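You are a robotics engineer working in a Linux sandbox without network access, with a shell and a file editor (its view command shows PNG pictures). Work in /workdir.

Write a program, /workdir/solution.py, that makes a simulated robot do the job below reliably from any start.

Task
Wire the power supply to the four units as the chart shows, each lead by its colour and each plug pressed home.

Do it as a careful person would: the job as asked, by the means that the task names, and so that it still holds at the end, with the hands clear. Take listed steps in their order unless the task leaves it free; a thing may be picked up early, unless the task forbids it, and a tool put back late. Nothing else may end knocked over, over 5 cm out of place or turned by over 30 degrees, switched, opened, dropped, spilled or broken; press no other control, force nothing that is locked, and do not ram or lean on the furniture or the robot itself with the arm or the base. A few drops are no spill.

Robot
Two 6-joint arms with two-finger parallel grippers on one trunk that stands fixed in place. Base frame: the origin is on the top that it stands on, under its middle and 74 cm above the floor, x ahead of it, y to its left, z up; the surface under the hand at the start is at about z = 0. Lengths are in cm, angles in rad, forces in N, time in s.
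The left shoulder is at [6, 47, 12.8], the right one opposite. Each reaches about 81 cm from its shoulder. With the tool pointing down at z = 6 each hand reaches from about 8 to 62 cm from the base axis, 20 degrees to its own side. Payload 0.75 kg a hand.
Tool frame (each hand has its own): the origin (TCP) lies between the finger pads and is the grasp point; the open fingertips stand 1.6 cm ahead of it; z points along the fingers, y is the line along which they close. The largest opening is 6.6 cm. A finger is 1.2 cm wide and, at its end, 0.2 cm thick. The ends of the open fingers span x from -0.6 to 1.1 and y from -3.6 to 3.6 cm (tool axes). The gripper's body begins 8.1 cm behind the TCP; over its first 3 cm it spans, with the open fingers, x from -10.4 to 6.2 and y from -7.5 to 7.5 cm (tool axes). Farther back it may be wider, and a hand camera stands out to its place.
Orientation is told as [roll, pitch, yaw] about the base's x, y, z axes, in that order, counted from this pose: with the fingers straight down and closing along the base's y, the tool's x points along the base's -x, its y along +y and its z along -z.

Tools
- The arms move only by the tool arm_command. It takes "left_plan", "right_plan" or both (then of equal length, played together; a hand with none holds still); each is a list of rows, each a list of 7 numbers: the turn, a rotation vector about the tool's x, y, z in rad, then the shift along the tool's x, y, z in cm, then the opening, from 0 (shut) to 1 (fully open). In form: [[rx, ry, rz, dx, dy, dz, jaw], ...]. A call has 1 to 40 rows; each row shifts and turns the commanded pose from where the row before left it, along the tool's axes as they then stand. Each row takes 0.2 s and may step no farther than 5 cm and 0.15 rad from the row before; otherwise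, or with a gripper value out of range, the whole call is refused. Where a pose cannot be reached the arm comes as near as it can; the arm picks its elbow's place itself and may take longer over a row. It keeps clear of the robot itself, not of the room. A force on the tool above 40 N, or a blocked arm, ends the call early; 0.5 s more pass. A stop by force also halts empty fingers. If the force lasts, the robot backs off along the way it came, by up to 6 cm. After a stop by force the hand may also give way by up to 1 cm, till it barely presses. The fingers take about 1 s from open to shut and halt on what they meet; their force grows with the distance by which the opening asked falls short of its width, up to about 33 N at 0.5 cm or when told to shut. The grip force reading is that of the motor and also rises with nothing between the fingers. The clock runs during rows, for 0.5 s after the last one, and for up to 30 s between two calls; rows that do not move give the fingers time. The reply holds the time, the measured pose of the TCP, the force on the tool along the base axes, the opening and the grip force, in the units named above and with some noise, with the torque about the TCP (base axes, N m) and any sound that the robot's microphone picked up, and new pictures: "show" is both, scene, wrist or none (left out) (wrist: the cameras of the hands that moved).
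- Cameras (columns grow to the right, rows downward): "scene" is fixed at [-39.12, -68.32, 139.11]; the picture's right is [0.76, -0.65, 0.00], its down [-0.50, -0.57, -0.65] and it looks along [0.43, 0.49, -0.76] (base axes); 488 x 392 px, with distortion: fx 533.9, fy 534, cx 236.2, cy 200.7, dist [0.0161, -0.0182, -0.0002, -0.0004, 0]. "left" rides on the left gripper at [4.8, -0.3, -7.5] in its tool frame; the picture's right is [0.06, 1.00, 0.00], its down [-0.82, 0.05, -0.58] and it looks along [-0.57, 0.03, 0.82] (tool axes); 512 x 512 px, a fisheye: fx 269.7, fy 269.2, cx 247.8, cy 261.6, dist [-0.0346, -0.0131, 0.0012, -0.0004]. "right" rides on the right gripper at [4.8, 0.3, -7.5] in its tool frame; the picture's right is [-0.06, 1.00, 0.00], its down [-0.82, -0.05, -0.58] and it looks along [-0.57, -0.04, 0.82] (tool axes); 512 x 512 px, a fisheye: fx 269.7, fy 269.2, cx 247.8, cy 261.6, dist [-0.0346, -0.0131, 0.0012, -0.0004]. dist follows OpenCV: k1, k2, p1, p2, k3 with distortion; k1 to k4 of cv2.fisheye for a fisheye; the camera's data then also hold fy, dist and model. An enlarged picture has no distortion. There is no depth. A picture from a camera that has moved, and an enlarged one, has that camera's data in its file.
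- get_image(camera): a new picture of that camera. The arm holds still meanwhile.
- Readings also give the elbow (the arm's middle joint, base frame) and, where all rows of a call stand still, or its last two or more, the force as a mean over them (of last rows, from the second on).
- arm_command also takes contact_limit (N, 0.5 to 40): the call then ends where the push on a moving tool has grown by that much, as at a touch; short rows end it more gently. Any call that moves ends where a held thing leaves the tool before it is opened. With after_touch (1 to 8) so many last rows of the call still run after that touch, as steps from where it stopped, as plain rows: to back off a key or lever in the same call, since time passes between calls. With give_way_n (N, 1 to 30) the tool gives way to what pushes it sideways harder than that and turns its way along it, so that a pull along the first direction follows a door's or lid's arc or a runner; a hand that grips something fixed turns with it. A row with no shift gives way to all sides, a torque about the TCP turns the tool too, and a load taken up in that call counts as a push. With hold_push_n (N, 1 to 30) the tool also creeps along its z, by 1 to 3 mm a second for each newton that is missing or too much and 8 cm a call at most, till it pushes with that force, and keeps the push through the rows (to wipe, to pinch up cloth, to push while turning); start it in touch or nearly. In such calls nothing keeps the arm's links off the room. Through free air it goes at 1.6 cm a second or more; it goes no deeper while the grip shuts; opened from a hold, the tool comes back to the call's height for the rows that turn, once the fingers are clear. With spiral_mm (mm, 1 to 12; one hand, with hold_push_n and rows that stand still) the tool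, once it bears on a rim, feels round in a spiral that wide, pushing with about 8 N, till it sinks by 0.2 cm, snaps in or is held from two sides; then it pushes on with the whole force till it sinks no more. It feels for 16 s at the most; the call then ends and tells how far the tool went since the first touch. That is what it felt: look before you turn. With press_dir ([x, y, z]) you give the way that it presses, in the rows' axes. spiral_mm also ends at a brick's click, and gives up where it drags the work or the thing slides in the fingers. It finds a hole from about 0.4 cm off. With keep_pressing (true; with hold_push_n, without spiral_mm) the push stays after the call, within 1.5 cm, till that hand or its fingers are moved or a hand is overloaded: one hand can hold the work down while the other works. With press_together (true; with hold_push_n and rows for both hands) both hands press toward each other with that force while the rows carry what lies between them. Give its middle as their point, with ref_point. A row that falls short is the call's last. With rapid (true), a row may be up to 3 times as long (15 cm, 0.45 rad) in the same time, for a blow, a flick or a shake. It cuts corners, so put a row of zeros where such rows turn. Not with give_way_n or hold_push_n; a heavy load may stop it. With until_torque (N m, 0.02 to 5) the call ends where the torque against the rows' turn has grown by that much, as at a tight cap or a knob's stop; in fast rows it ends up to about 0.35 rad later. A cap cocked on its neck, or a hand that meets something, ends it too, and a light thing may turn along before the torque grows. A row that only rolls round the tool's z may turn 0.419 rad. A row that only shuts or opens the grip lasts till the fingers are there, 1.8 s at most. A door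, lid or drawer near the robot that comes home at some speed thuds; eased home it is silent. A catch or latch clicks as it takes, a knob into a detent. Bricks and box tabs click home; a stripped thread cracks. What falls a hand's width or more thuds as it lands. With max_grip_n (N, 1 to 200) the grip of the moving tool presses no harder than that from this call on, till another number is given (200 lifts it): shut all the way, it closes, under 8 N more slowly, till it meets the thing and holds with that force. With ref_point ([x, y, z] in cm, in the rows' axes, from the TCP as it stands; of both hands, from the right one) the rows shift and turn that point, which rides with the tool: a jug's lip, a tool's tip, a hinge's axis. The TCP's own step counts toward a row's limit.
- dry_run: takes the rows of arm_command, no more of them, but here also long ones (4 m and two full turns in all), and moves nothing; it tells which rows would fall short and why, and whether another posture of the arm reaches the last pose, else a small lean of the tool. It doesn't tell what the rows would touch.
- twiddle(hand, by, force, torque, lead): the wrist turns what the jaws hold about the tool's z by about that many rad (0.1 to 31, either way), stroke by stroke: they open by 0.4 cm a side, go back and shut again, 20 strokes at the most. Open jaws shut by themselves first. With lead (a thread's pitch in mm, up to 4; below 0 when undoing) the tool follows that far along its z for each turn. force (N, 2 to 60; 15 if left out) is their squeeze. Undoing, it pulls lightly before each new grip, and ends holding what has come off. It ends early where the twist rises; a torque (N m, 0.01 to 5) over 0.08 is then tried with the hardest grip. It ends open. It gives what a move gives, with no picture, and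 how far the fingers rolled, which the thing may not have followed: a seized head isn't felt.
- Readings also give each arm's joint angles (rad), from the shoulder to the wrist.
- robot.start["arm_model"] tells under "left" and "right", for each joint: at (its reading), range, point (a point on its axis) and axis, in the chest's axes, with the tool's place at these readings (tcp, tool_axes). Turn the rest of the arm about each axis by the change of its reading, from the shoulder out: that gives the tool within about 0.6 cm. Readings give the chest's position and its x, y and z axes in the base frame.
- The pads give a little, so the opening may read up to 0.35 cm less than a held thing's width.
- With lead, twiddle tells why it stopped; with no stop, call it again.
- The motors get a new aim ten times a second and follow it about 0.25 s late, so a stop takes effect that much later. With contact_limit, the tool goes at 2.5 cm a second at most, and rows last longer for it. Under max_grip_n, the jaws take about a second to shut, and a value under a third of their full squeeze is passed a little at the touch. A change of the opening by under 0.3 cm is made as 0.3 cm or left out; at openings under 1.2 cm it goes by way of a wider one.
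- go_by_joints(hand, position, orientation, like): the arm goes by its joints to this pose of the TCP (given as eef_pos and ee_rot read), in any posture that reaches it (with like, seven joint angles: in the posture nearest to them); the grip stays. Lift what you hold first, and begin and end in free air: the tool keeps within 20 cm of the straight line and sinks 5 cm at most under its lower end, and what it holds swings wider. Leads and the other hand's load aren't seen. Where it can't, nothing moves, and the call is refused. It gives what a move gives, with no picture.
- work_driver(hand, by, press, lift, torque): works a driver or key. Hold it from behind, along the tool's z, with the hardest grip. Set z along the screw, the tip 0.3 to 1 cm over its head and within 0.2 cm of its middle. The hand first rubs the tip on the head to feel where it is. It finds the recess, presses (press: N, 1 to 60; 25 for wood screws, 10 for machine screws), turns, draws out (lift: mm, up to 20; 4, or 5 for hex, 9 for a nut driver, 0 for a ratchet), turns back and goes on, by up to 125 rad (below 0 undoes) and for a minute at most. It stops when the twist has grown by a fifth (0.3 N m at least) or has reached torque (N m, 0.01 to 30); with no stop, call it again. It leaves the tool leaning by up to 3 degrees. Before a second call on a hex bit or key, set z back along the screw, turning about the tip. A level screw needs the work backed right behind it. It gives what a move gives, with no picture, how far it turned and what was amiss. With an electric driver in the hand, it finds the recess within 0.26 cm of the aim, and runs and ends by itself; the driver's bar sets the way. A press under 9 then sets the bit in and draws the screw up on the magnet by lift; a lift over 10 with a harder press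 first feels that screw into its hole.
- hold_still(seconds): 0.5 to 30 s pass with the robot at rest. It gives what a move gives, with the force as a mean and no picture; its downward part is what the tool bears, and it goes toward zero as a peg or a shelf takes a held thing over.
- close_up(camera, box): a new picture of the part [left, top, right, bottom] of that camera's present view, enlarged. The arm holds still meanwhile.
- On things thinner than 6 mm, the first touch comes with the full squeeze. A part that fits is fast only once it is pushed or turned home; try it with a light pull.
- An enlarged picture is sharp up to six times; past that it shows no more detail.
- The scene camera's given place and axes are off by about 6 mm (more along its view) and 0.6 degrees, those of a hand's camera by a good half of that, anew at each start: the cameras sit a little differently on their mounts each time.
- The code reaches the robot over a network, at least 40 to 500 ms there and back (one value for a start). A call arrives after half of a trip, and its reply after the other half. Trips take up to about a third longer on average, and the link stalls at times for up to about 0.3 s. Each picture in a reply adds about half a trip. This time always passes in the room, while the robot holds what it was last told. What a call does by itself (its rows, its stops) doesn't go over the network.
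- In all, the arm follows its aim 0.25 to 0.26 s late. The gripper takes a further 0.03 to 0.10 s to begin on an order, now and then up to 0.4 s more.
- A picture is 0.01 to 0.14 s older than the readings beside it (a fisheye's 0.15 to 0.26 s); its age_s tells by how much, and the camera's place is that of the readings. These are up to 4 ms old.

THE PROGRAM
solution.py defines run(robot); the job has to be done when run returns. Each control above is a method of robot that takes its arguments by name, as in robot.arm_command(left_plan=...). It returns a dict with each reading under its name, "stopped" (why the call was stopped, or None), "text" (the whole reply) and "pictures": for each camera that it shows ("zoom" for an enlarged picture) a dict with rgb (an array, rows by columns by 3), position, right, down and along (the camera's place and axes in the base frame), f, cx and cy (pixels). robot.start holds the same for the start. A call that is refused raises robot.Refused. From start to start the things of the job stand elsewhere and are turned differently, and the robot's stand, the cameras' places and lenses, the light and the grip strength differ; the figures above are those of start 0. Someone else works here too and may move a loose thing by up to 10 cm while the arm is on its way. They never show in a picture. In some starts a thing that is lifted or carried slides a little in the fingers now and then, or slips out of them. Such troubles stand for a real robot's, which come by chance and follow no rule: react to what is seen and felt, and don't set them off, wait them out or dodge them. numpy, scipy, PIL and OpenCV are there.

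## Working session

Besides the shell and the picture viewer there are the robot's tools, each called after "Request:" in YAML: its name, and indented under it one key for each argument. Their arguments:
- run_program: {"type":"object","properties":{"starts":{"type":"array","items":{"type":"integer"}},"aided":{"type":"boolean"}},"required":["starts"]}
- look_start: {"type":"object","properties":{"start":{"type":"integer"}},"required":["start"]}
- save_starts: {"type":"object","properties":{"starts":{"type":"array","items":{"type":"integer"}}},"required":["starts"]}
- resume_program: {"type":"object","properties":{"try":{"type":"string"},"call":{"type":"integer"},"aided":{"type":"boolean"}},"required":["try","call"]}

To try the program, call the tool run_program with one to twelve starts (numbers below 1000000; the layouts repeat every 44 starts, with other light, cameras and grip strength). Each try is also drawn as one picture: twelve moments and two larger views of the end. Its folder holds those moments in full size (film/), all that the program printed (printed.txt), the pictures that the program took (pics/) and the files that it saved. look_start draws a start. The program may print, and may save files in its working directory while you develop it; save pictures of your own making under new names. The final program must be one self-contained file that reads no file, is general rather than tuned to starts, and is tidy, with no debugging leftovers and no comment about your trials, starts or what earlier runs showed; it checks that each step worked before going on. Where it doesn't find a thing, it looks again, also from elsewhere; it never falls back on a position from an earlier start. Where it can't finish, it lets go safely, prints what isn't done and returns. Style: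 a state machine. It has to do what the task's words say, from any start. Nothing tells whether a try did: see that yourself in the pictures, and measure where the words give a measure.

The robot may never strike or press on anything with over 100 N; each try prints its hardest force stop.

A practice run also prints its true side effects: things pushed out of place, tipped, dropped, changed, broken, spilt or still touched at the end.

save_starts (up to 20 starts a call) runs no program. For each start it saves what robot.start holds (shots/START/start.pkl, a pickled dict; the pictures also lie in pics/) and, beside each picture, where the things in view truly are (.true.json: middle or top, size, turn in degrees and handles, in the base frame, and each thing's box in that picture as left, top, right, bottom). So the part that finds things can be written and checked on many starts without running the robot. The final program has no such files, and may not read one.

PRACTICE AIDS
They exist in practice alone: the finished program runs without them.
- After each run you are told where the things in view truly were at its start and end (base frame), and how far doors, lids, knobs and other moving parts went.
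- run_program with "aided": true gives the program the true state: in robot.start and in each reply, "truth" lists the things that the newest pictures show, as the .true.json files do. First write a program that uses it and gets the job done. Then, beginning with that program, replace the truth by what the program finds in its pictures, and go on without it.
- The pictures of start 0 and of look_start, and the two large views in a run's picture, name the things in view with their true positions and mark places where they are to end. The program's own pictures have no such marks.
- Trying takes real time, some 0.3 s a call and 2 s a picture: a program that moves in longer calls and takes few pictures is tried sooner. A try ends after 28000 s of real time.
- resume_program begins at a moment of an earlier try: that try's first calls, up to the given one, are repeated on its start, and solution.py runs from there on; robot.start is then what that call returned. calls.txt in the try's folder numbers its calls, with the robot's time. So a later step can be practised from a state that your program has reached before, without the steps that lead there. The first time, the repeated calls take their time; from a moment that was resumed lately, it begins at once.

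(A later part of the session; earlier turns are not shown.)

Request:
run_program:
  starts: [40,41,42,43,1002,1007,1012,1017,1022,1025,1032,1043]

```text
start 40: the program ran to its end; ended at 1166 s after 672 calls; force stops 0; side effects: none; picture: runs/063_start40/film.png
truly, at the start (base frame, cm): red lead middle [22.8, 4.3, 0.3]; red plug middle [13.8, 3.5, 0.7], turned 108.0 degrees; red plug middle [15.1, -0.5, 0.7], turned 108.0 degrees; blue lead middle [30.3, 47.2, 0.3]; blue plug middle [21.1, 47.3, 0.7], turned 103.0 degrees; blue plug middle [22.0, 43.2, 0.7], turned 103.0 degrees; yellow lead middle [29.7, 39.4, 0.3]; yellow plug middle [21.8, 34.9, 0.7], turned 133.0 degrees; yellow plug middle [24.6, 31.9, 0.7], turned 133.0 degrees; green lead middle [26.1, -14.0, 0.3]; green plug middle [18.4, -9.0, 0.7], turned 70.0 degrees; green plug middle [17.0, -12.9, 0.7], turned 70.0 degrees; machine base middle [29.3, 11.5, 2.3], turned -85.0 degrees; wiring chart middle [52.6, 6.5, 13.3], turned -86.0 degrees; new temperature probe middle [31.7, -33.9, 2.8], turned -85.0 degrees; probe holder middle [31.7, -33.9, 1.2], turned -85.0 degrees
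truly, at the end (base frame, cm): red lead middle [30.6, 14.1, 12.1]; red plug middle [33.7, 21.9, 6.0], turned -33.0 degrees; red plug middle [25.4, 7.9, 6.0], turned -85.0 degrees; blue lead middle [28.2, 14.4, 9.1]; blue plug middle [34.2, 15.3, 6.0], turned -42.0 degrees; blue plug middle [24.3, 21.0, 6.0], turned 111.0 degrees; yellow lead middle [30.1, 3.0, 9.9]; yellow plug middle [34.9, 8.7, 6.0], turned -146.0 degrees; yellow plug middle [26.0, 1.3, 6.0], turned -62.0 degrees; green lead middle [30.5, 6.0, 8.7]; green plug middle [35.4, 2.2, 6.0], turned -143.0 degrees; green plug middle [24.9, 14.5, 6.0], turned 175.0 degrees; head cover middle [31.4, -54.2, 6.7], turned -85.0 degrees; new temperature probe middle [31.7, -33.9, 2.8], turned -85.0 degrees; probe holder middle [31.7, -33.9, 1.2], turned -85.0 degrees; steamer head leaflet middle [63.2, -51.8, 13.3], turned -85.0 degrees
CARRY: the yellow plug cannot be seated as it is held
PICK: the yellow plug lies too close to something
PICK: the blue plug is not where it was

start 41: the program ran to its end; ended at 1019 s after 616 calls; force stops 0; side effects: none; picture: runs/063_start41/film.png
truly, at the start (base frame, cm): red lead middle [25.4, 0.7, 0.3]; red plug middle [16.3, 3.0, 0.7], turned 110.0 degrees; red plug middle [17.8, -0.9, 0.7], turned 110.0 degrees; blue lead middle [30.0, 46.6, 0.3]; blue plug middle [20.8, 46.1, 0.7], turned 107.0 degrees; blue plug middle [22.0, 42.0, 0.7], turned 107.0 degrees; yellow lead middle [24.7, 30.3, 0.3]; yellow plug middle [16.0, 27.5, 0.7], turned 122.0 degrees; yellow plug middle [18.2, 23.9, 0.7], turned 122.0 degrees; green lead middle [41.4, -12.3, 0.3]; green plug middle [32.7, -15.4, 0.7], turned 123.0 degrees; green plug middle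 [35.0, -18.9, 0.7], turned 123.0 degrees; machine base middle [36.7, 15.0, 2.3], turned -93.0 degrees; new temperature probe middle [32.7, -30.4, 2.8], turned -93.0 degrees; probe holder middle [32.7, -30.4, 1.2], turned -93.0 degrees; wiring chart middle [62.0, 11.1, 13.3], turned -87.0 degrees
truly, at the end (base frame, cm): red lead middle [37.4, 17.6, 8.2]; red plug middle [42.9, 24.2, 6.0], turned -63.0 degrees; red plug middle [32.7, 11.7, 6.0], turned -62.0 degrees; blue lead middle [41.5, 23.2, 9.4]; blue plug middle [42.5, 17.7, 6.0], turned 40.0 degrees; blue plug middle [33.6, 24.8, 6.0], turned 101.0 degrees; yellow lead middle [35.0, 11.4, 9.7]; yellow plug middle [32.3, 5.1, 6.0], turned -62.0 degrees; yellow plug middle [42.0, 11.1, 6.0], turned 12.0 degrees; green lead middle [39.9, 13.0, 12.2]; green plug middle [33.2, 18.2, 6.0], turned 39.0 degrees; green plug middle [41.7, 4.5, 6.0], turned -166.0 degrees; head cover middle [29.6, -50.4, 6.7], turned -93.0 degrees; new temperature probe middle [32.7, -30.4, 2.8], turned -93.0 degrees; probe holder middle [32.7, -30.4, 1.2], turned -93.0 degrees; steamer head leaflet middle [61.5, -52.5, 13.3], turned -93.0 degrees
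PICK: the blue plug keeps moving away
PICK: the blue plug is not where it was

start 42: the program ran to its end; ended at 913 s after 603 calls; force stops 0; side effects: none; picture: runs/063_start42/film.png
truly, at the start (base frame, cm): red lead middle [22.8, -2.0, 0.3]; red plug middle [13.8, -4.3, 0.7], turned 124.0 degrees; red plug middle [16.2, -7.7, 0.7], turned 124.0 degrees; blue lead middle [46.4, 44.9, 0.3]; blue plug middle [37.3, 45.6, 0.7], turned 99.0 degrees; blue plug middle [38.0, 41.5, 0.7], turned 99.0 degrees; yellow lead middle [34.0, 31.9, 0.3]; yellow plug middle [27.8, 38.6, 0.7], turned 57.0 degrees; yellow plug middle [25.5, 35.0, 0.7], turned 57.0 degrees; green lead middle [42.8, -18.4, 0.3]; green plug middle [36.5, -11.6, 0.7], turned 56.0 degrees; green plug middle [34.2, -15.1, 0.7], turned 56.0 degrees; machine base middle [31.3, 14.0, 2.3], turned -92.0 degrees; wiring chart middle [55.3, 17.1, 13.3], turned -85.0 degrees; new temperature probe middle [28.4, -31.5, 2.8], turned -92.0 degrees; probe holder middle [28.4, -31.5, 1.2], turned -92.0 degrees
truly, at the end (base frame, cm): red lead middle [32.5, 16.8, 12.4]; red plug middle [36.8, 23.7, 6.0], turned -133.0 degrees; red plug middle [27.0, 10.8, 6.0], turned -63.0 degrees; blue lead middle [33.3, 22.6, 8.0]; blue plug middle [27.4, 24.0, 6.0], turned 100.0 degrees; blue plug middle [36.6, 17.1, 6.0], turned 24.0 degrees; yellow lead middle [28.7, 9.5, 7.6]; yellow plug middle [26.8, 4.2, 6.0], turned -33.0 degrees; yellow plug middle [36.4, 10.5, 6.0], turned 15.0 degrees; green lead middle [34.0, 12.2, 9.8]; green plug middle [36.2, 3.9, 6.0], turned -140.0 degrees; green plug middle [27.2, 17.4, 6.0], turned 140.0 degrees; head cover middle [25.8, -51.6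, 6.7], turned -92.0 degrees; new temperature probe middle [28.4, -31.5, 2.8], turned -92.0 degrees; probe holder middle [28.4, -31.5, 1.2], turned -92.0 degrees; steamer head leaflet middle [57.6, -52.9, 13.3], turned -92.0 degrees
PICK: the yellow plug is not where it was

start 43: the program ran to its end; ended at 977 s after 642 calls; force stops 0; side effects: none; picture: runs/063_start43/film.png
truly, at the start (base frame, cm): red lead middle [26.0, -2.6, 0.3]; red plug middle [16.9, -2.1, 0.7], turned 100.0 degrees; red plug middle [17.6, -6.2, 0.7], turned 100.0 degrees; blue lead middle [34.4, 35.9, 0.3]; blue plug middle [26.9, 41.3, 0.7], turned 68.0 degrees; blue plug middle [25.4, 37.4, 0.7], turned 68.0 degrees; yellow lead middle [31.5, 24.5, 0.3]; yellow plug middle [22.4, 24.3, 0.7], turned 105.0 degrees; yellow plug middle [23.5, 20.2, 0.7], turned 105.0 degrees; green lead middle [37.6, -13.8, 0.3]; green plug middle [28.5, -14.9, 0.7], turned 110.0 degrees; green plug middle [30.0, -18.9, 0.7], turned 110.0 degrees; machine base middle [36.4, 9.5, 2.3], turned -97.0 degrees; new temperature probe middle [29.5, -35.5, 2.8], turned -97.0 degrees; probe holder middle [29.5, -35.5, 1.2], turned -97.0 degrees; wiring chart middle [63.7, 8.7, 13.3], turned -99.0 degrees
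truly, at the end (base frame, cm): red lead middle [38.2, 11.9, 7.9]; red plug middle [43.1, 18.6, 6.0], turned -155.0 degrees; red plug middle [32.1, 6.7, 6.0], turned -44.0 degrees; blue lead middle [41.1, 16.9, 8.3]; blue plug middle [33.8, 19.8, 6.0], turned 98.0 degrees; blue plug middle [42.4, 12.1, 6.0], turned 154.0 degrees; yellow lead middle [38.0, 1.2, 11.4]; yellow plug middle [41.4, 5.6, 6.0], turned -167.0 degrees; yellow plug middle [31.4, 0.2, 6.0], turned -48.0 degrees; green lead middle [37.8, 6.9, 13.6]; green plug middle [33.0, 13.3, 6.0], turned 54.0 degrees; green plug middle [40.7, -1.0, 6.0], turned -161.0 degrees; head cover middle [25.1, -55.4, 6.7], turned -97.0 degrees; new temperature probe middle [29.5, -35.5, 2.8], turned -97.0 degrees; probe holder middle [29.5, -35.5, 1.2], turned -97.0 degrees; steamer head leaflet middle [56.7, -59.4, 13.3], turned -97.0 degrees
PICK: the blue plug keeps moving away

start 1002: the program ran to its end; ended at 974 s after 723 calls; force stops 1, the hardest at 40 N; side effects: none; picture: runs/063_start1002/film.png
truly, at the start (base frame, cm): red lead middle [22.9, -4.2, 0.3]; red plug middle [14.9, 0.1, 0.7], turned 75.0 degrees; red plug middle [13.8, -3.9, 0.7], turned 75.0 degrees; blue lead middle [35.9, 43.2, 0.3]; blue plug middle [26.9, 41.9, 0.7], turned 112.0 degrees; blue plug middle [28.5, 38.0, 0.7], turned 112.0 degrees; yellow lead middle [41.2, 25.3, 0.3]; yellow plug middle [34.6, 31.6, 0.7], turned 60.0 degrees; yellow plug middle [32.5, 28.0, 0.7], turned 60.0 degrees; green lead middle [19.0, -16.7, 0.3]; green plug middle [13.8, -9.1, 0.7], turned 48.0 degrees; green plug middle [11.0, -12.3, 0.7], turned 48.0 degrees; machine base middle [31.2, 9.0, 2.3], turned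 -92.0 degrees; wiring chart middle [57.1, 8.9, 13.3], turned -89.0 degrees; new temperature probe middle [28.2, -36.4, 2.8], turned -92.0 degrees; probe holder middle [28.2, -36.4, 1.2], turned -92.0 degrees
truly, at the end (base frame, cm): red lead middle [29.5, 13.3, 7.3]; red plug middle [26.9, 5.8, 6.0], turned -156.0 degrees; red plug middle [36.7, 18.6, 6.0], turned 83.0 degrees; blue lead middle [34.9, 17.8, 9.6]; blue plug middle [36.5, 12.1, 6.0], turned 56.0 degrees; blue plug middle [27.4, 18.9, 6.0], turned 97.0 degrees; yellow lead middle [27.9, 4.6, 8.9]; yellow plug middle [26.7, -0.9, 6.0], turned -67.0 degrees; yellow plug middle [36.3, 5.5, 6.0], turned -2.0 degrees; green lead middle [33.3, 7.2, 10.9]; green plug middle [36.1, -1.1, 6.0], turned -140.0 degrees; green plug middle [27.0, 12.4, 6.0], turned 158.0 degrees; head cover middle [25.5, -56.5, 6.7], turned -92.0 degrees; new temperature probe middle [28.2, -36.4, 2.8], turned -92.0 degrees; probe holder middle [28.2, -36.4, 1.2], turned -92.0 degrees; steamer head leaflet middle [57.3, -57.9, 13.3], turned -92.0 degrees
PICK: the blue plug is not where it was
PICK: the blue plug is not where it was
PICK: the blue plug is not where it was
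PICK: the blue plug lies too close to something
PRESS: the left arm was stopped

start 1007: the program ran to its end; ended at 783 s after 587 calls; force stops 0; side effects: none; picture: runs/063_start1007/film.png
truly, at the start (base frame, cm): red lead middle [23.9, -5.5, 0.3]; red plug middle [14.8, -4.3, 0.7], turned 96.0 degrees; red plug middle [15.2, -8.5, 0.7], turned 96.0 degrees; blue lead middle [28.6, 41.4, 0.3]; blue plug middle [19.4, 41.5, 0.7], turned 103.0 degrees; blue plug middle [20.4, 37.4, 0.7], turned 103.0 degrees; yellow lead middle [38.7, 33.4, 0.3]; yellow plug middle [29.6, 34.6, 0.7], turned 96.0 degrees; yellow plug middle [30.1, 30.4, 0.7], turned 96.0 degrees; green lead middle [32.9, -16.0, 0.3]; green plug middle [24.0, -18.2, 0.7], turned 117.0 degrees; green plug middle [25.8, -21.9, 0.7], turned 117.0 degrees; machine base middle [30.4, 10.4, 2.3], turned -92.0 degrees; wiring chart middle [53.4, 4.1, 13.3], turned -97.0 degrees; new temperature probe middle [27.1, -35.0, 2.8], turned -92.0 degrees; probe holder middle [27.1, -35.0, 1.2], turned -92.0 degrees
truly, at the end (base frame, cm): red lead middle [31.7, 13.3, 12.7]; red plug middle [35.9, 20.1, 6.0], turned -167.0 degrees; red plug middle [26.1, 7.3, 6.0], turned -59.0 degrees; blue lead middle [32.3, 13.9, 12.0]; blue plug middle [35.7, 13.5, 6.0], turned -29.0 degrees; blue plug middle [26.6, 20.4, 6.0], turned 91.0 degrees; yellow lead middle [27.9, 5.9, 7.7]; yellow plug middle [25.8, 0.6, 6.0], turned -62.0 degrees; yellow plug middle [35.5, 6.9, 6.0], turned 18.0 degrees; green lead middle [30.8, 5.8, 7.9]; green plug middle [35.2, 0.3, 6.0], turned -172.0 degrees; green plug middle [26.3, 13.8, 6.0], turned 163.0 degrees; head cover middle [24.3,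 -55.1, 6.7], turned -92.0 degrees; new temperature probe middle [27.1, -35.0, 2.8], turned -92.0 degrees; probe holder middle [27.1, -35.0, 1.2], turned -92.0 degrees; steamer head leaflet middle [56.2, -56.7, 13.3], turned -92.0 degrees
PICK: the yellow plug is not where it was

start 1012: the program ran to its end; ended at 5417 s after 2989 calls; force stops 3, the hardest at 73 N; side effects: rack yellow lead was torn off its end; head leaflet was pushed out of place; picture: runs/063_start1012/film.png
truly, at the start (base frame, cm): red lead middle [23.8, -3.0, 0.3]; red plug middle [15.3, 0.2, 0.7], turned 83.0 degrees; red plug middle [14.7, -4.0, 0.7], turned 83.0 degrees; blue lead middle [23.9, 32.6, 0.4]; blue plug middle [15.9, 37.9, 0.7], turned 68.0 degrees; blue plug middle [15.3, 33.8, 0.7], turned 67.0 degrees; yellow lead middle [25.4, 27.7, 0.4]; yellow plug middle [16.4, 27.5, 0.6], turned 105.0 degrees; yellow plug middle [17.3, 23.6, 0.6], turned 103.0 degrees; green lead middle [44.6, -19.1, 0.3]; green plug middle [35.4, -18.9, 0.7], turned 102.0 degrees; green plug middle [36.3, -23.0, 0.7], turned 102.0 degrees; machine base middle [32.8, 13.7, 2.3], turned -90.0 degrees; new temperature probe middle [31.6, -31.8, 2.8], turned -90.0 degrees; wiring chart middle [59.2, 21.9, 13.3], turned -89.0 degrees; probe holder middle [31.6, -31.8, 1.2], turned -90.0 degrees
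truly, at the end (base frame, cm): red lead middle [21.5, -6.6, 8.2]; red plug middle [26.9, -4.5, 6.0], turned 72.0 degrees; red plug middle [20.2, -7.3, 2.4], turned -4.0 degrees; blue lead middle [17.9, 6.1, 10.3]; blue plug middle [26.2, 6.9, 6.0], turned 173.0 degrees; blue plug middle [15.7, 2.4, 6.0], turned 67.0 degrees; yellow lead middle [10.7, 12.4, 1.8]; yellow plug middle [8.8, 11.6, 0.7], turned 33.0 degrees; yellow plug middle [-10.1, -11.0, 0.6], turned 95.0 degrees; green lead middle [29.5, -2.7, 7.7]; green plug middle [37.4, -0.1, 6.0], turned 145.0 degrees; green plug middle [21.4, -1.2, 6.0], turned -96.0 degrees; head cover middle [29.8, -52.0, 6.7], turned -90.0 degrees; new temperature probe middle [31.6, -31.8, 2.8], turned -90.0 degrees; probe holder middle [31.6, -31.8, 1.2], turned -90.0 degrees; scrap tray middle [23.4, -72.9, 1.1], turned -90.0 degrees
CARRY: the left arm was stopped
INSERT: socket HEATER is not to be seen
FIND_PLUGS: no loose yellow plug is to be seen
FIND_PLUGS: no loose yellow plug is to be seen
FIND_PLUGS: no loose yellow plug is to be seen
FIND_PLUGS: the right arm was stopped
FIND_PLUGS: no loose yellow plug is to be seen
PICK: the left arm was stopped
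PICK: the blue plug is not where it was
INSERT: socket D is not to be seen
INSERT: socket D is not to be seen
INSERT: socket D is not to be seen
FIND_PLUGS: the right arm is held back
FIND_PLUGS: the right arm was stopped
FIND_PLUGS: no loose red plug is to be seen
FIND_PLUGS: the right arm was stopped
FIND_PLUGS: the right arm was stopped
FIND_PLUGS: the right arm was stopped
FIND_PLUGS: the right arm was stopped
PICK: the yellow plug is not where it was
FIND_PLUGS: no loose yellow plug is to be seen
FIND_PLUGS: no loose yellow plug is to be seen
FIND_PLUGS: no loose yellow plug is to be seen
FIND_PLUGS: no loose yellow plug is to be seen
FIND_PLUGS: no loose yellow plug is to be seen
FIND_PLUGS: no loose yellow plug is to be seen
PICK: the red plug is not where it was
PICK: the red plug keeps moving away
FIND_PLUGS: no loose yellow plug is to be seen
FIND_PLUGS: no loose yellow plug is to be seen
FIND_PLUGS: no loose yellow plug is to be seen
FIND_PLUGS: no loose yellow plug is to be seen
PICK: the yellow plug is not where it was
PICK: the yellow plug is not where it was
PICK: the yellow plug is not where it was
PINCH_CORD: the left arm was stopped
RELAY: the left arm has no free way
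RELAY: the left arm has no free way
PICK: the red plug is not where it was
PLAN_TUG: the red lead is out of the hands' reach
Not done: socket A has no plug that is seen to be home.
Not done: socket C has no plug that is seen to be home.
Not done: socket HEATER has no plug that is seen to be home.

start 1017: the program ran to its end; ended at 969 s after 700 calls; force stops 0; side effects: none; picture: runs/063_start1017/film.png
truly, at the start (base frame, cm): red lead middle [25.1, -0.5, 0.3]; red plug middle [16.0, 0.1, 0.7], turned 99.0 degrees; red plug middle [16.7, -4.1, 0.7], turned 99.0 degrees; blue lead middle [32.4, 45.5, 0.3]; blue plug middle [23.3, 46.5, 0.7], turned 98.0 degrees; blue plug middle [23.9, 42.3, 0.7], turned 98.0 degrees; yellow lead middle [37.6, 33.2, 0.3]; yellow plug middle [28.8, 35.5, 0.7], turned 89.0 degrees; yellow plug middle [28.7, 31.3, 0.7], turned 89.0 degrees; green lead middle [38.9, -16.1, 0.3]; green plug middle [29.8, -15.2, 0.7], turned 98.0 degrees; green plug middle [30.3, -19.4, 0.7], turned 98.0 degrees; machine base middle [33.9, 13.6, 2.3], turned -89.0 degrees; wiring chart middle [57.4, 7.6, 13.3], turned -89.0 degrees; new temperature probe middle [33.0, -31.9, 2.8], turned -89.0 degrees; probe holder middle [33.0, -31.9, 1.2], turned -89.0 degrees
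truly, at the end (base frame, cm): red lead middle [31.2, 18.0, 6.7]; red plug middle [29.8, 10.1, 6.0], turned -153.0 degrees; red plug middle [39.0, 23.4, 6.0], turned 23.0 degrees; blue lead middle [34.5, 19.2, 14.3]; blue plug middle [39.2, 16.8, 6.0], turned -21.0 degrees; blue plug middle [29.7, 23.3, 6.0], turned 91.0 degrees; yellow lead middle [31.3, 9.4, 9.7]; yellow plug middle [30.0, 3.5, 6.0], turned -150.0 degrees; yellow plug middle [39.2, 10.2, 6.0], turned 22.0 degrees; green lead middle [35.2, 11.4, 13.5]; green plug middle [29.7, 16.8, 6.0], turned 74.0 degrees; green plug middle [39.4, 3.6, 6.0], turned -155.0 degrees; head cover middle [31.2, -52.1, 6.7], turned -89.0 degrees; new temperature probe middle [33.0, -31.9, 2.8], turned -89.0 degrees; probe holder middle [33.0, -31.9, 1.2], turned -89.0 degrees; steamer head leaflet middle [63.1, -52.0, 13.3], turned -89.0 degrees
CARRY: the left arm was stopped
INSERT: the yellow plug has turned too far in the fingers

start 1022: the program ran to its end; ended at 1056 s after 652 calls; force stops 1, the hardest at 40 N; side effects: none; picture: runs/063_start1022/film.png
truly, at the start (base frame, cm): red lead middle [23.8, -0.8, 0.3]; red plug middle [14.8, 1.7, 0.7], turned 110.0 degrees; red plug middle [16.2, -2.3, 0.7], turned 110.0 degrees; blue lead middle [25.4, 39.8, 0.3]; blue plug middle [16.4, 38.2, 0.7], turned 113.0 degrees; blue plug middle [18.0, 34.4, 0.7], turned 113.0 degrees; yellow lead middle [38.6, 38.2, 0.3]; yellow plug middle [29.9, 35.7, 0.7], turned 120.0 degrees; yellow plug middle [32.0, 32.0, 0.7], turned 120.0 degrees; green lead middle [31.1, -16.8, 0.3]; green plug middle [24.7, -10.3, 0.7], turned 58.0 degrees; green plug middle [22.4, -13.8, 0.7], turned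 58.0 degrees; machine base middle [33.9, 13.8, 2.3], turned -90.0 degrees; wiring chart middle [58.4, 11.7, 13.3], turned -86.0 degrees; new temperature probe middle [32.1, -31.7, 2.8], turned -90.0 degrees; probe holder middle [32.1, -31.7, 1.2], turned -90.0 degrees
truly, at the end (base frame, cm): red lead middle [33.8, 16.5, 8.2]; red plug middle [39.0, 23.7, 6.0], turned -45.0 degrees; red plug middle [29.7, 10.5, 6.0], turned -82.0 degrees; blue lead middle [32.1, 17.6, 7.7]; blue plug middle [39.0, 17.1, 6.0], turned -72.0 degrees; blue plug middle [29.6, 23.7, 6.0], turned 104.0 degrees; yellow lead middle [34.8, 7.2, 8.4]; yellow plug middle [39.1, 10.5, 6.0], turned -10.0 degrees; yellow plug middle [29.7, 3.9, 6.0], turned -78.0 degrees; green lead middle [33.7, 9.0, 8.6]; green plug middle [39.1, 3.9, 6.0], turned -158.0 degrees; green plug middle [29.7, 17.0, 6.0], turned -168.0 degrees; head cover middle [29.9, -51.9, 6.7], turned -90.0 degrees; new temperature probe middle [32.1, -31.7, 2.8], turned -90.0 degrees; probe holder middle [32.1, -31.7, 1.2], turned -90.0 degrees; steamer head leaflet middle [61.8, -52.4, 13.3], turned -90.0 degrees
PICK: the blue plug keeps moving away
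PRESS: the right arm was stopped

start 1025: the program ran to its end; ended at 864 s after 546 calls; force stops 0; side effects: none; picture: runs/063_start1025/film.png
truly, at the start (base frame, cm): red lead middle [41.5, -7.6, 0.3]; red plug middle [32.6, -9.6, 0.7], turned 116.0 degrees; red plug middle [34.4, -13.4, 0.7], turned 116.0 degrees; blue lead middle [52.0, 36.5, 0.3]; blue plug middle [42.8, 36.1, 0.7], turned 106.0 degrees; blue plug middle [44.0, 32.1, 0.7], turned 106.0 degrees; yellow lead middle [37.9, 25.7, 0.3]; yellow plug middle [32.3, 33.0, 0.7], turned 51.0 degrees; yellow plug middle [29.7, 29.7, 0.7], turned 51.0 degrees; green lead middle [38.4, -26.4, 0.3]; green plug middle [30.8, -21.4, 0.7], turned 70.0 degrees; green plug middle [29.3, -25.3, 0.7], turned 70.0 degrees; machine base middle [38.7, 7.4, 2.3], turned -96.0 degrees; wiring chart middle [62.5, -1.1, 13.3], turned -100.0 degrees; new temperature probe middle [32.4, -37.7, 2.8], turned -96.0 degrees; probe holder middle [32.4, -37.7, 1.2], turned -96.0 degrees
truly, at the end (base frame, cm): red lead middle [41.5, 9.5, 8.3]; red plug middle [44.9, 16.6, 6.0], turned -57.0 degrees; red plug middle [34.3, 4.4, 6.0], turned -153.0 degrees; blue lead middle [43.1, 15.8, 11.2]; blue plug middle [35.6, 17.5, 6.0], turned -39.0 degrees; blue plug middle [44.3, 10.1, 6.0], turned 130.0 degrees; yellow lead middle [37.0, 3.4, 10.1]; yellow plug middle [43.7, 3.5, 6.0], turned 9.0 degrees; yellow plug middle [33.7, -2.2, 6.0], turned -172.0 degrees; green lead middle [38.5, 2.2, 11.1]; green plug middle [43.1, -3.0, 6.0], turned -152.0 degrees; green plug middle [35.0, 11.0, 6.0], turned 164.0 degrees; head cover middle [28.3, -57.5, 6.7], turned -96.0 degrees; new temperature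 probe middle [32.4, -37.7, 2.8], turned -96.0 degrees; probe holder middle [32.4, -37.7, 1.2], turned -96.0 degrees; steamer head leaflet middle [59.9, -61.2, 13.3], turned -96.0 degrees

start 1032: the program ran to its end; ended at 910 s after 632 calls; force stops 0; side effects: none; picture: runs/063_start1032/film.png
truly, at the start (base frame, cm): red lead middle [24.7, -1.3, 0.3]; red plug middle [16.2, 1.9, 0.7], turned 82.0 degrees; red plug middle [15.6, -2.2, 0.7], turned 82.0 degrees; blue lead middle [40.7, 39.3, 0.4]; blue plug middle [32.0, 42.1, 0.6], turned 84.0 degrees; blue plug middle [31.7, 38.0, 0.7], turned 87.0 degrees; yellow lead middle [37.3, 34.6, 0.3]; yellow plug middle [28.8, 31.3, 0.7], turned 125.0 degrees; yellow plug middle [31.2, 27.8, 0.7], turned 125.0 degrees; green lead middle [37.4, -20.1, 0.3]; green plug middle [29.3, -15.7, 0.7], turned 75.0 degrees; green plug middle [28.3, -19.8, 0.7], turned 75.0 degrees; machine base middle [32.2, 9.8, 2.3], turned -92.0 degrees; wiring chart middle [58.0, 5.6, 13.3], turned -89.0 degrees; new temperature probe middle [28.9, -35.6, 2.8], turned -92.0 degrees; probe holder middle [28.9, -35.6, 1.2], turned -92.0 degrees
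truly, at the end (base frame, cm): red lead middle [29.5, 13.1, 7.3]; red plug middle [27.9, 6.3, 6.0], turned -139.0 degrees; red plug middle [37.7, 19.1, 6.0], turned 34.0 degrees; blue lead middle [36.0, 18.2, 10.8]; blue plug middle [28.4, 19.5, 6.0], turned -33.0 degrees; blue plug middle [37.6, 12.6, 6.0], turned 124.0 degrees; yellow lead middle [29.0, 4.4, 9.5]; yellow plug middle [27.8, -0.3, 6.0], turned -59.0 degrees; yellow plug middle [37.3, 6.0, 6.0], turned 17.0 degrees; green lead middle [32.5, 4.2, 9.4]; green plug middle [37.1, -0.6, 6.0], turned -150.0 degrees; green plug middle [28.2, 12.9, 6.0], turned 176.0 degrees; head cover middle [26.1, -55.7, 6.7], turned -92.0 degrees; new temperature probe middle [28.9, -35.6, 2.8], turned -92.0 degrees; probe holder middle [28.9, -35.6, 1.2], turned -92.0 degrees; steamer head leaflet middle [57.9, -57.3, 13.3], turned -92.0 degrees
CARRY: the left arm was stopped

start 1043: the program ran to its end; ended at 1314 s after 734 calls; force stops 0; side effects: none; picture: runs/063_start1043/film.png
truly, at the start (base frame, cm): red lead middle [21.0, 3.0, 0.3]; red plug middle [12.8, 7.0, 0.7], turned 77.0 degrees; red plug middle [11.8, 2.9, 0.7], turned 77.0 degrees; blue lead middle [41.1, 44.9, 0.3]; blue plug middle [32.5, 48.0, 0.7], turned 83.0 degrees; blue plug middle [32.0, 43.9, 0.7], turned 83.0 degrees; yellow lead middle [18.5, 31.7, 0.3]; yellow plug middle [9.5, 33.2, 0.7], turned 94.0 degrees; yellow plug middle [9.8, 29.1, 0.7], turned 94.0 degrees; green lead middle [24.9, -14.9, 0.3]; green plug middle [15.7, -14.1, 0.7], turned 98.0 degrees; green plug middle [16.3, -18.2, 0.7], turned 98.0 degrees; steamer head leaflet middle [56.1, -50.9, 13.3], turned -90.0 degrees;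 head cover middle [24.3, -50.3, 6.7], turned -90.0 degrees; new temperature probe middle [26.4, -30.1, 2.8], turned -90.0 degrees; probe holder middle [26.4, -30.1, 1.2], turned -90.0 degrees
truly, at the end (base frame, cm): red lead middle [30.5, 17.6, 12.5]; red plug middle [24.2, 11.9, 6.0], turned 40.0 degrees; red plug middle [33.7, 25.1, 6.0], turned -4.0 degrees; blue lead middle [30.0, 24.2, 7.8]; blue plug middle [24.2, 25.1, 6.0], turned 97.0 degrees; blue plug middle [33.6, 18.5, 6.0], turned -1.0 degrees; yellow lead middle [30.4, 5.2, 10.1]; yellow plug middle [33.6, 11.8, 6.0], turned -171.0 degrees; yellow plug middle [24.2, 5.3, 6.0], turned 42.0 degrees; green lead middle [26.3, 10.2, 8.7]; green plug middle [33.6, 5.3, 6.0], turned -81.0 degrees; green plug middle [24.2, 18.5, 6.0], turned 101.0 degrees; head cover middle [24.3, -50.3, 6.7], turned -90.0 degrees; new temperature probe middle [26.4, -30.1, 2.8], turned -90.0 degrees; probe holder middle [26.4, -30.1, 1.2], turned -90.0 degrees; steamer head leaflet middle [56.1, -50.9, 13.3], turned -90.0 degrees
CARRY: the red plug cannot be seated as it is held
CARRY: the green plug cannot be seated as it is held
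```

View /workdir/runs/063_start1012/film.png

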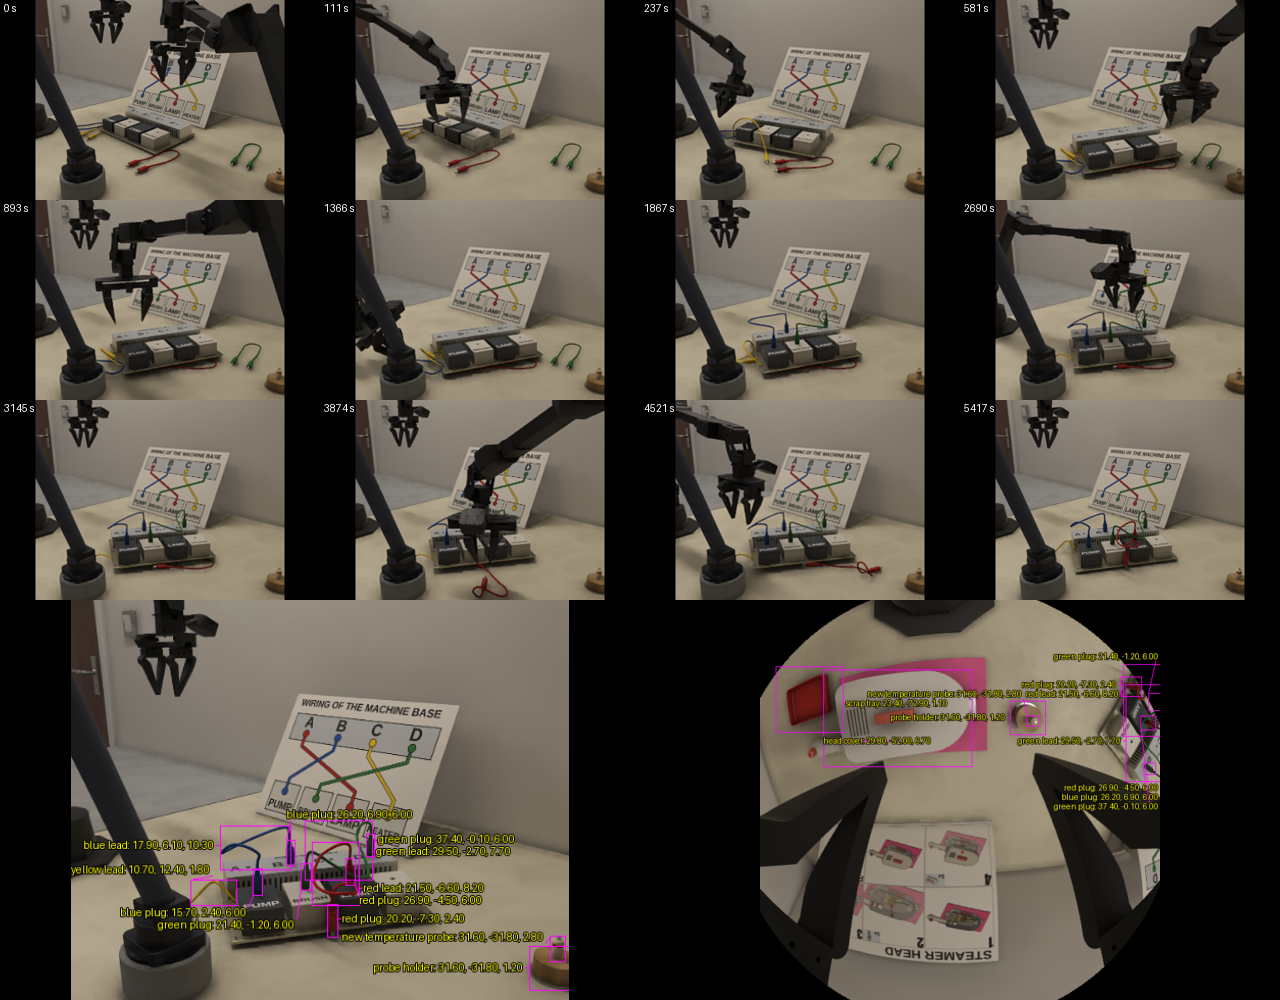

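View /workdir/runs/063_start42/film.png

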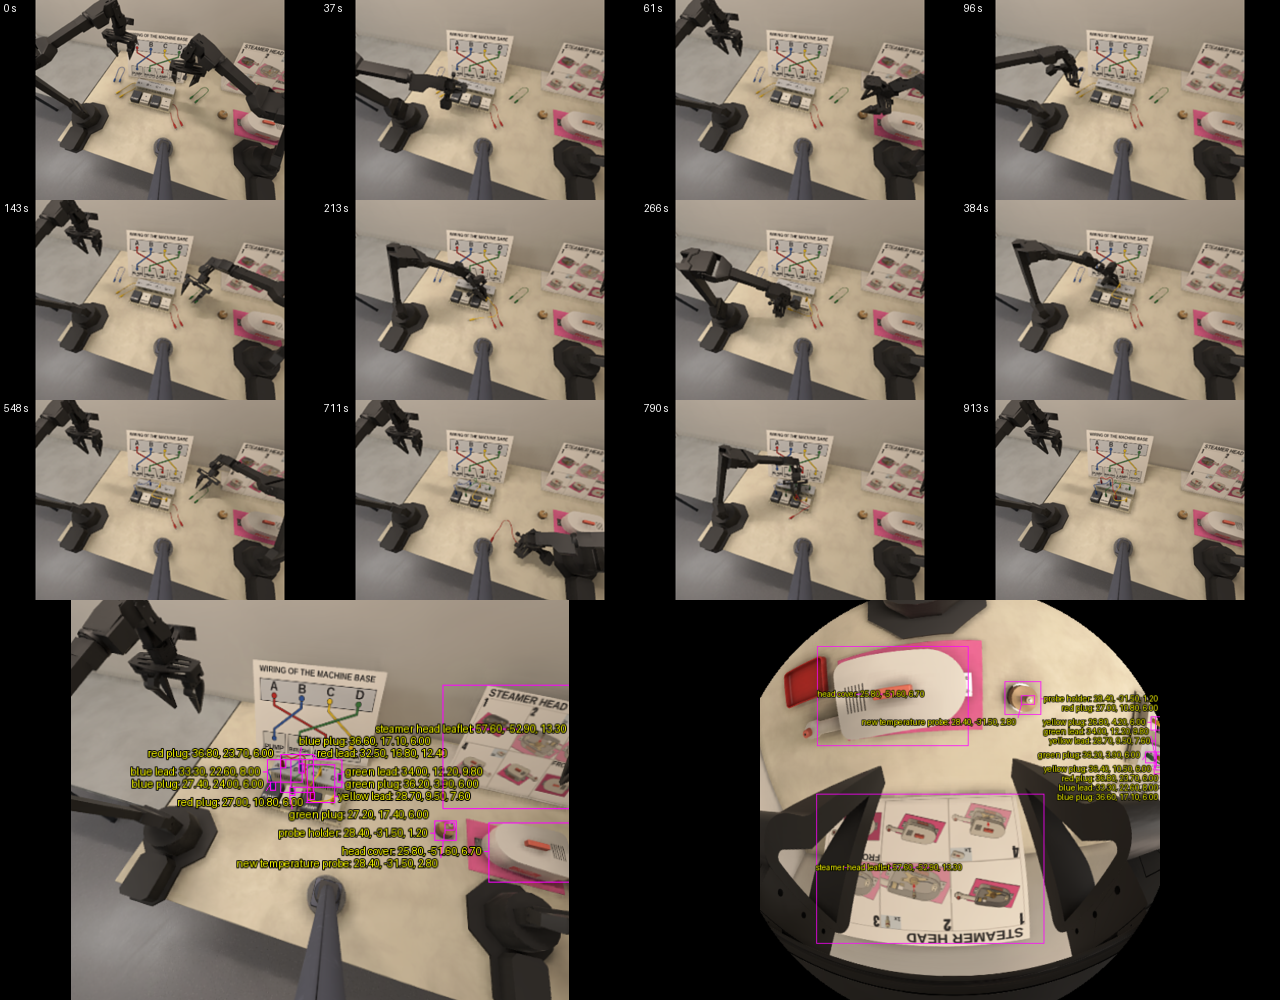

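```bash
cd /workdir; cat dev/montage.py; ls runs/063_start1012; head -3 runs/063_start1012/calls.txt | cut -c1-200; grep -n -i "stop" runs/063_start1012/calls.txt | cut -c1-200 | head; ls runs/063_start1012/pics | grep png | head -120 | tr '\n' ' ' | sed 's/.png//g' | cut -c1-900; ls runs/063_start1012/pics | wc -l
```

```text
import sys, glob, os
from PIL import Image, ImageDraw
run, cols, size, first, last = sys.argv[1], int(sys.argv[2]), int(sys.argv[3]), int(sys.argv[4]), int(sys.argv[5])
step = int(sys.argv[6]) if len(sys.argv) > 6 else 1
files = sorted(((int(os.path.basename(f).split('_')[0]), f) for f in glob.glob(f'runs/{run}/pics/*.png')))
files = [(n, f) for n, f in files if first <= n <= last and 'zoom' not in f][::step]
rows = (len(files) + cols - 1) // cols
im = Image.new('RGB', (cols * size, rows * size))
for k, (n, f) in enumerate(files):
    t = Image.open(f).convert('RGB').resize((size, size), Image.LANCZOS)
    ImageDraw.Draw(t).text((2, 2), os.path.basename(f)[:-4], fill=(255, 255, 0))
    im.paste(t, (k % cols * size, k // cols * size))
im.save('tmp/m.png'); print(len(files), im.size)
calls.txt
film
film.png
pics
printed.txt
solution.py
1 2.8 s arm_command
2 5.7 s arm_command
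3 6.8 s hold_still
000_left 000_right 000_scene 005_right 009_right 013_right 017_right 022_left 026_left 030_left 033_left 037_left 040_left 045_right 049_right 054_left 058_left 062_left 066_left 069_left 073_left 077_left 080_left 085_right 089_right 094_left 098_left 1000_zoom 1005_right 1008_right 1011_right 101_left 1024_right 1027_right 1030_right 1034_right 1039_right 1040_zoom 1045_right 1048_right 1051_right 105_left 1062_right 1065_right 1070_left 1073_left 1078_left 1079_zoom 1082_left 1083_zoom 1089_left 108_left 1092_left 1095_left 1109_right 1112_right 1115_right 1118_right 1123_right 1124_zoom 1129_right 112_left 1130_zoom 1133_right 1134_zoom 1159_right 115_left 1160_zoom 1162_right 1163_zoom 1166_right 1169_right 1172_right 1174_right 1177_right 1180_right 1181_zoom 1186_left 1187_zoom 1190_left 1193_left 1195_left 1196_zoom 1199_left 119_left 1200_zoom 1203_left 1204_zoom 1209_left 1210_
1730
```

```bash
cd /workdir && python dev/montage.py 063_start1012 5 380 54 135; sed -n 120,215p runs/063_start1012/calls.txt | awk '{printf "%s:%s:%s ", $1,$2,substr($4,1,4)}'
```

```text
22 (1900, 1900)
120:215.5:clos 121:216.7:arm_ 122:217.8:hold 123:218.0:get_ 124:218.3:clos 125:219.7:arm_ 126:221.1:arm_ 127:229.4:arm_ 128:237.2:arm_ 129:238.6:arm_ 130:239.4:arm_ 131:240.7:arm_ 132:242.1:arm_ 133:243.1:go_b 134:244.5:arm_ 135:245.6:hold 136:245.7:get_ 137:248.3:arm_ 138:249.4:hold 139:249.5:get_ 140:253.8:arm_ 141:254.9:hold 142:255.0:get_ 143:260.2:arm_ 144:261.3:hold 145:261.4:get_ 146:270.1:arm_ 147:271.2:hold 148:271.4:get_ 149:273.0:arm_ 150:274.1:hold 151:274.2:get_ 152:275.5:arm_ 153:276.4:arm_ 154:277.2:arm_ 155:278.3:hold 156:278.4:get_ 157:278.7:clos 158:279.9:arm_ 159:281.0:hold 160:281.1:get_ 161:281.5:clos 162:283.1:arm_ 163:284.6:arm_ 164:292.8:arm_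 165:294.4:arm_ 166:298.2:arm_ 167:299.3:hold 168:299.4:get_ 169:301.8:arm_ 170:302.9:hold 171:303.0:get_ 172:305.5:arm_ 173:306.6:hold 174:306.7:get_ 175:309.1:arm_ 176:310.7:arm_ 177:312.8:arm_ 178:314.2:arm_ 179:319.7:arm_ 180:320.5:arm_ 181:321.3:arm_ 182:322.8:arm_ 183:323.8:arm_ 184:325.2:arm_ 185:327.4:arm_ 186:328.5:hold 187:328.6:get_ 188:332.4:arm_ 189:333.5:hold 190:333.6:get_ 191:336.7:arm_ 192:337.8:hold 193:337.9:get_ 194:341.8:arm_ 195:343.0:hold 196:343.1:get_ 197:352.1:arm_ 198:353.0:go_b 199:355.6:arm_ 200:356.8:hold 201:356.9:get_ 202:360.1:arm_ 203:361.2:hold 204:361.3:get_ 205:365.0:arm_ 206:366.1:hold 207:366.2:get_ 208:370.6:arm_ 209:371.6:hold 210:371.8:get_ 211:375.0:arm_ 212:376.1:hold 213:376.2:get_ 214:379.0:arm_ 215:380.1:hold 
```

View /workdir/tmp/m.png

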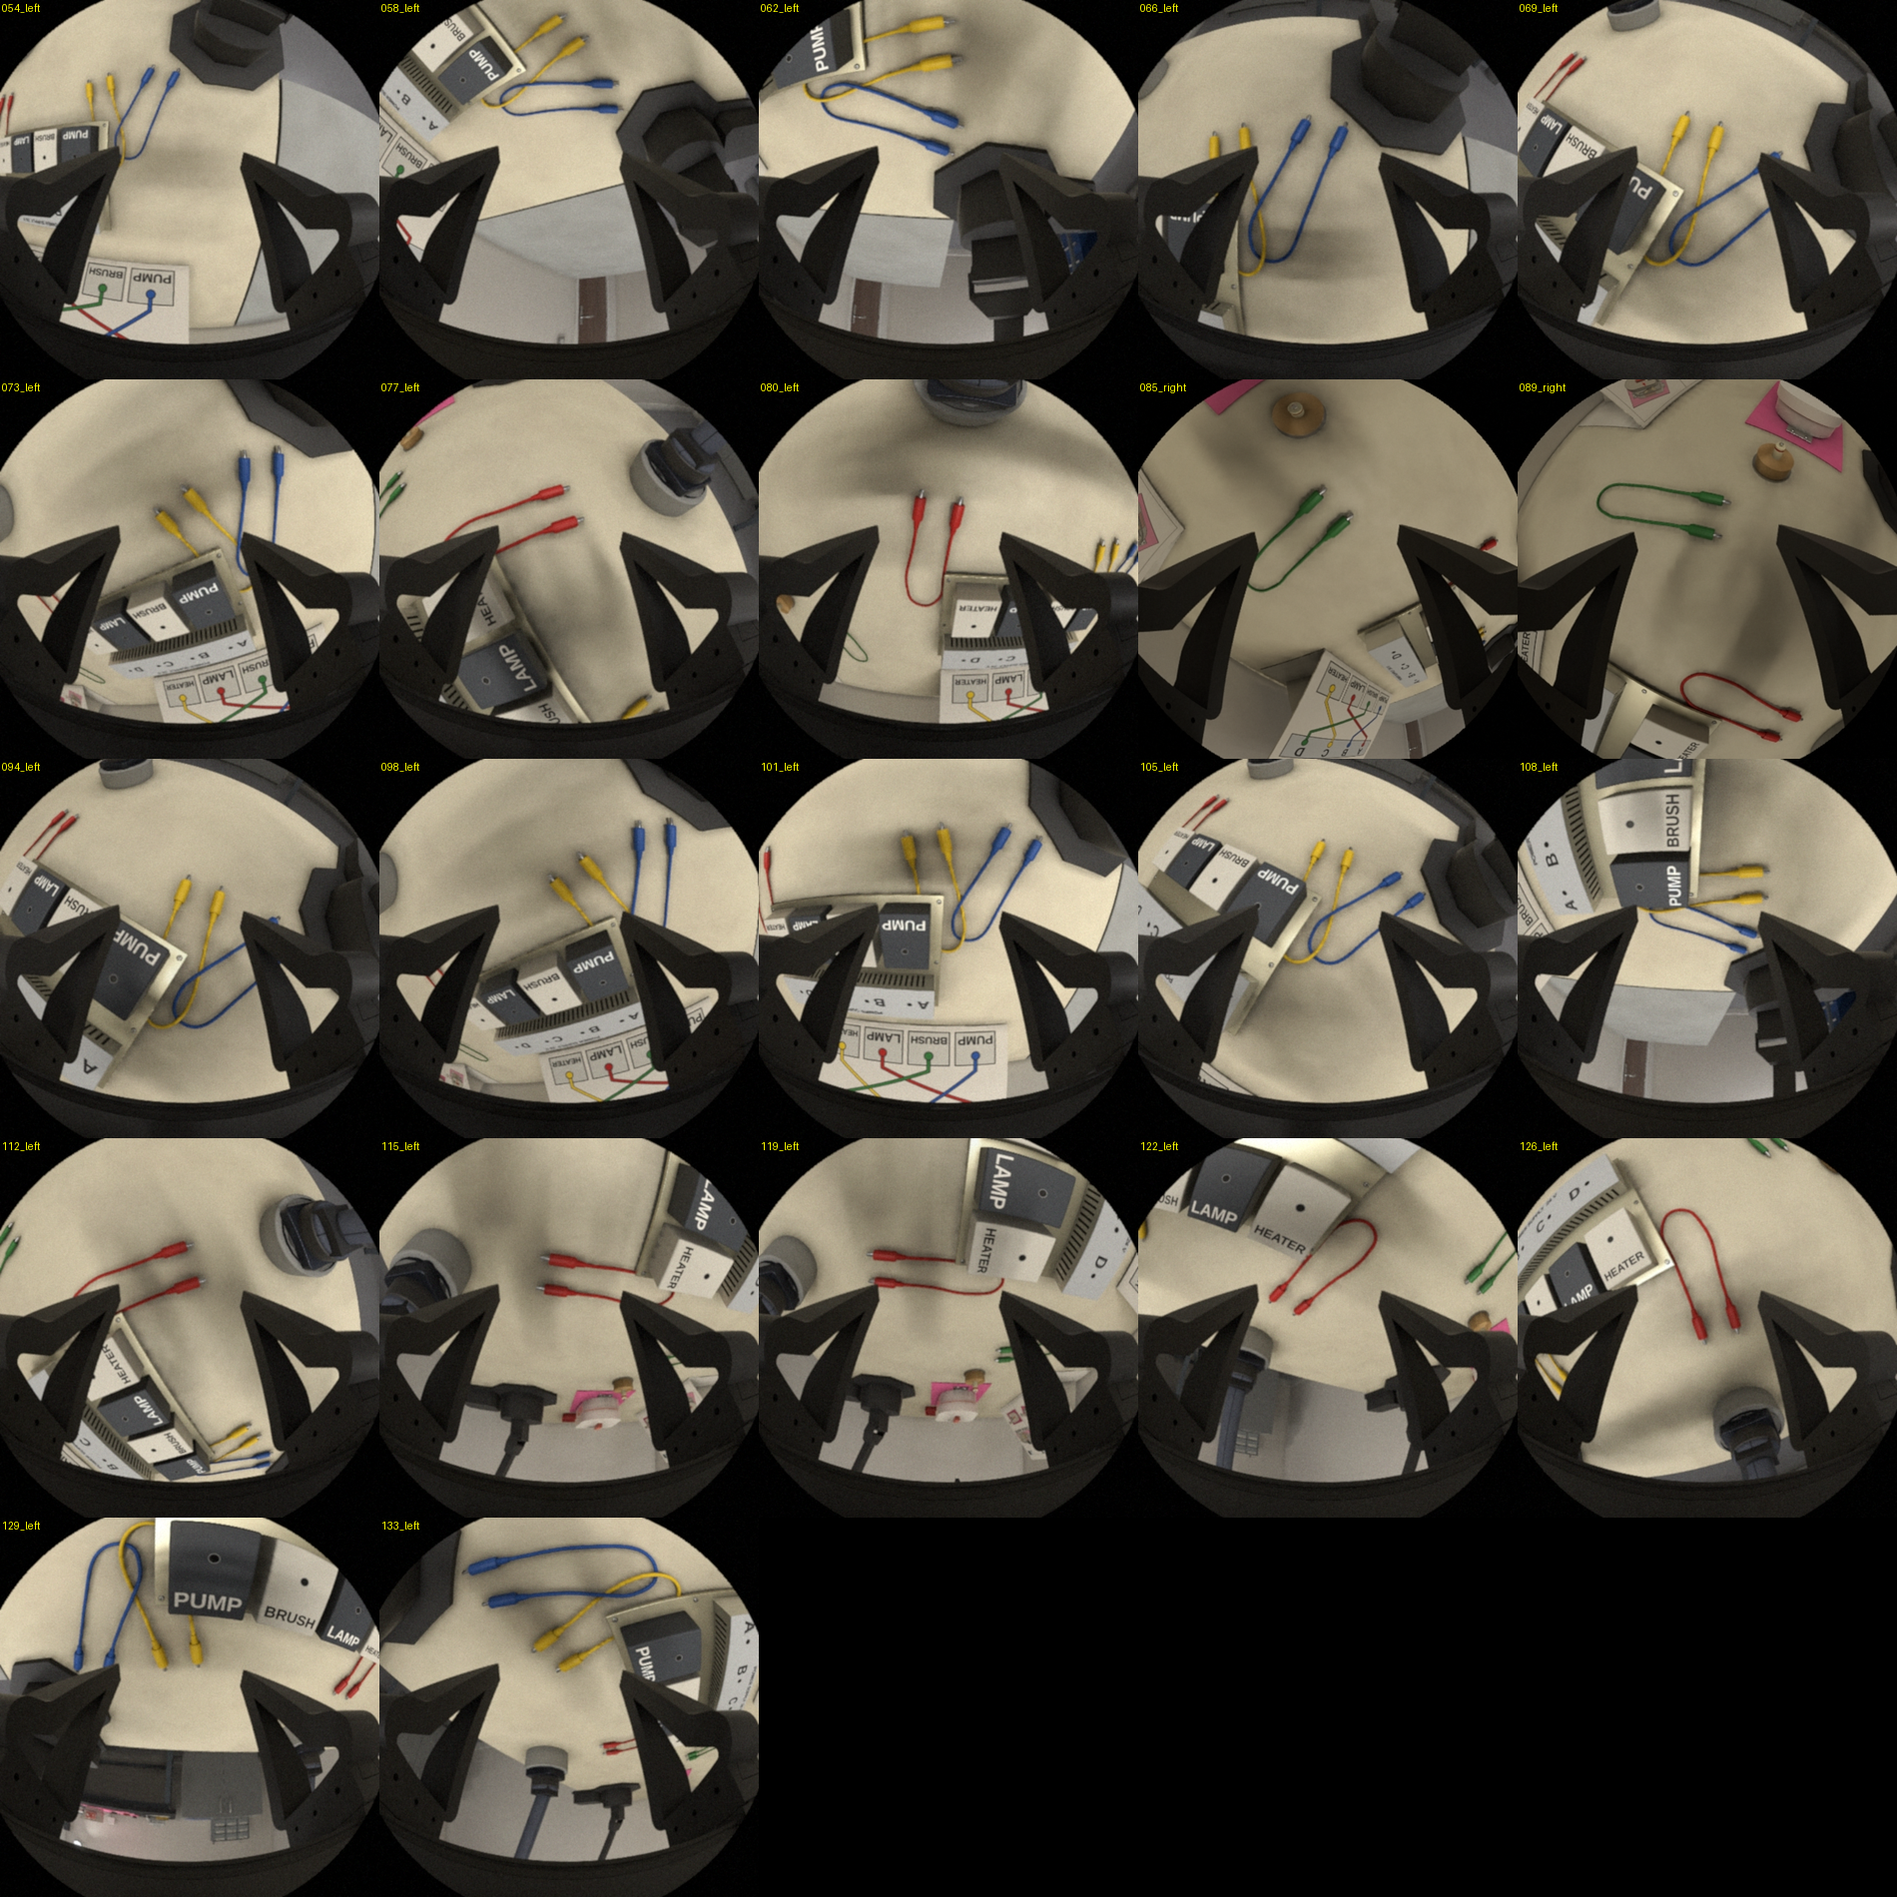

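Request:
save_starts:
  starts: [1012]

```text
shots/1012: start.pkl, pics/000_scene.true.json, pics/000_right.true.json, pics/000_left.true.json
```

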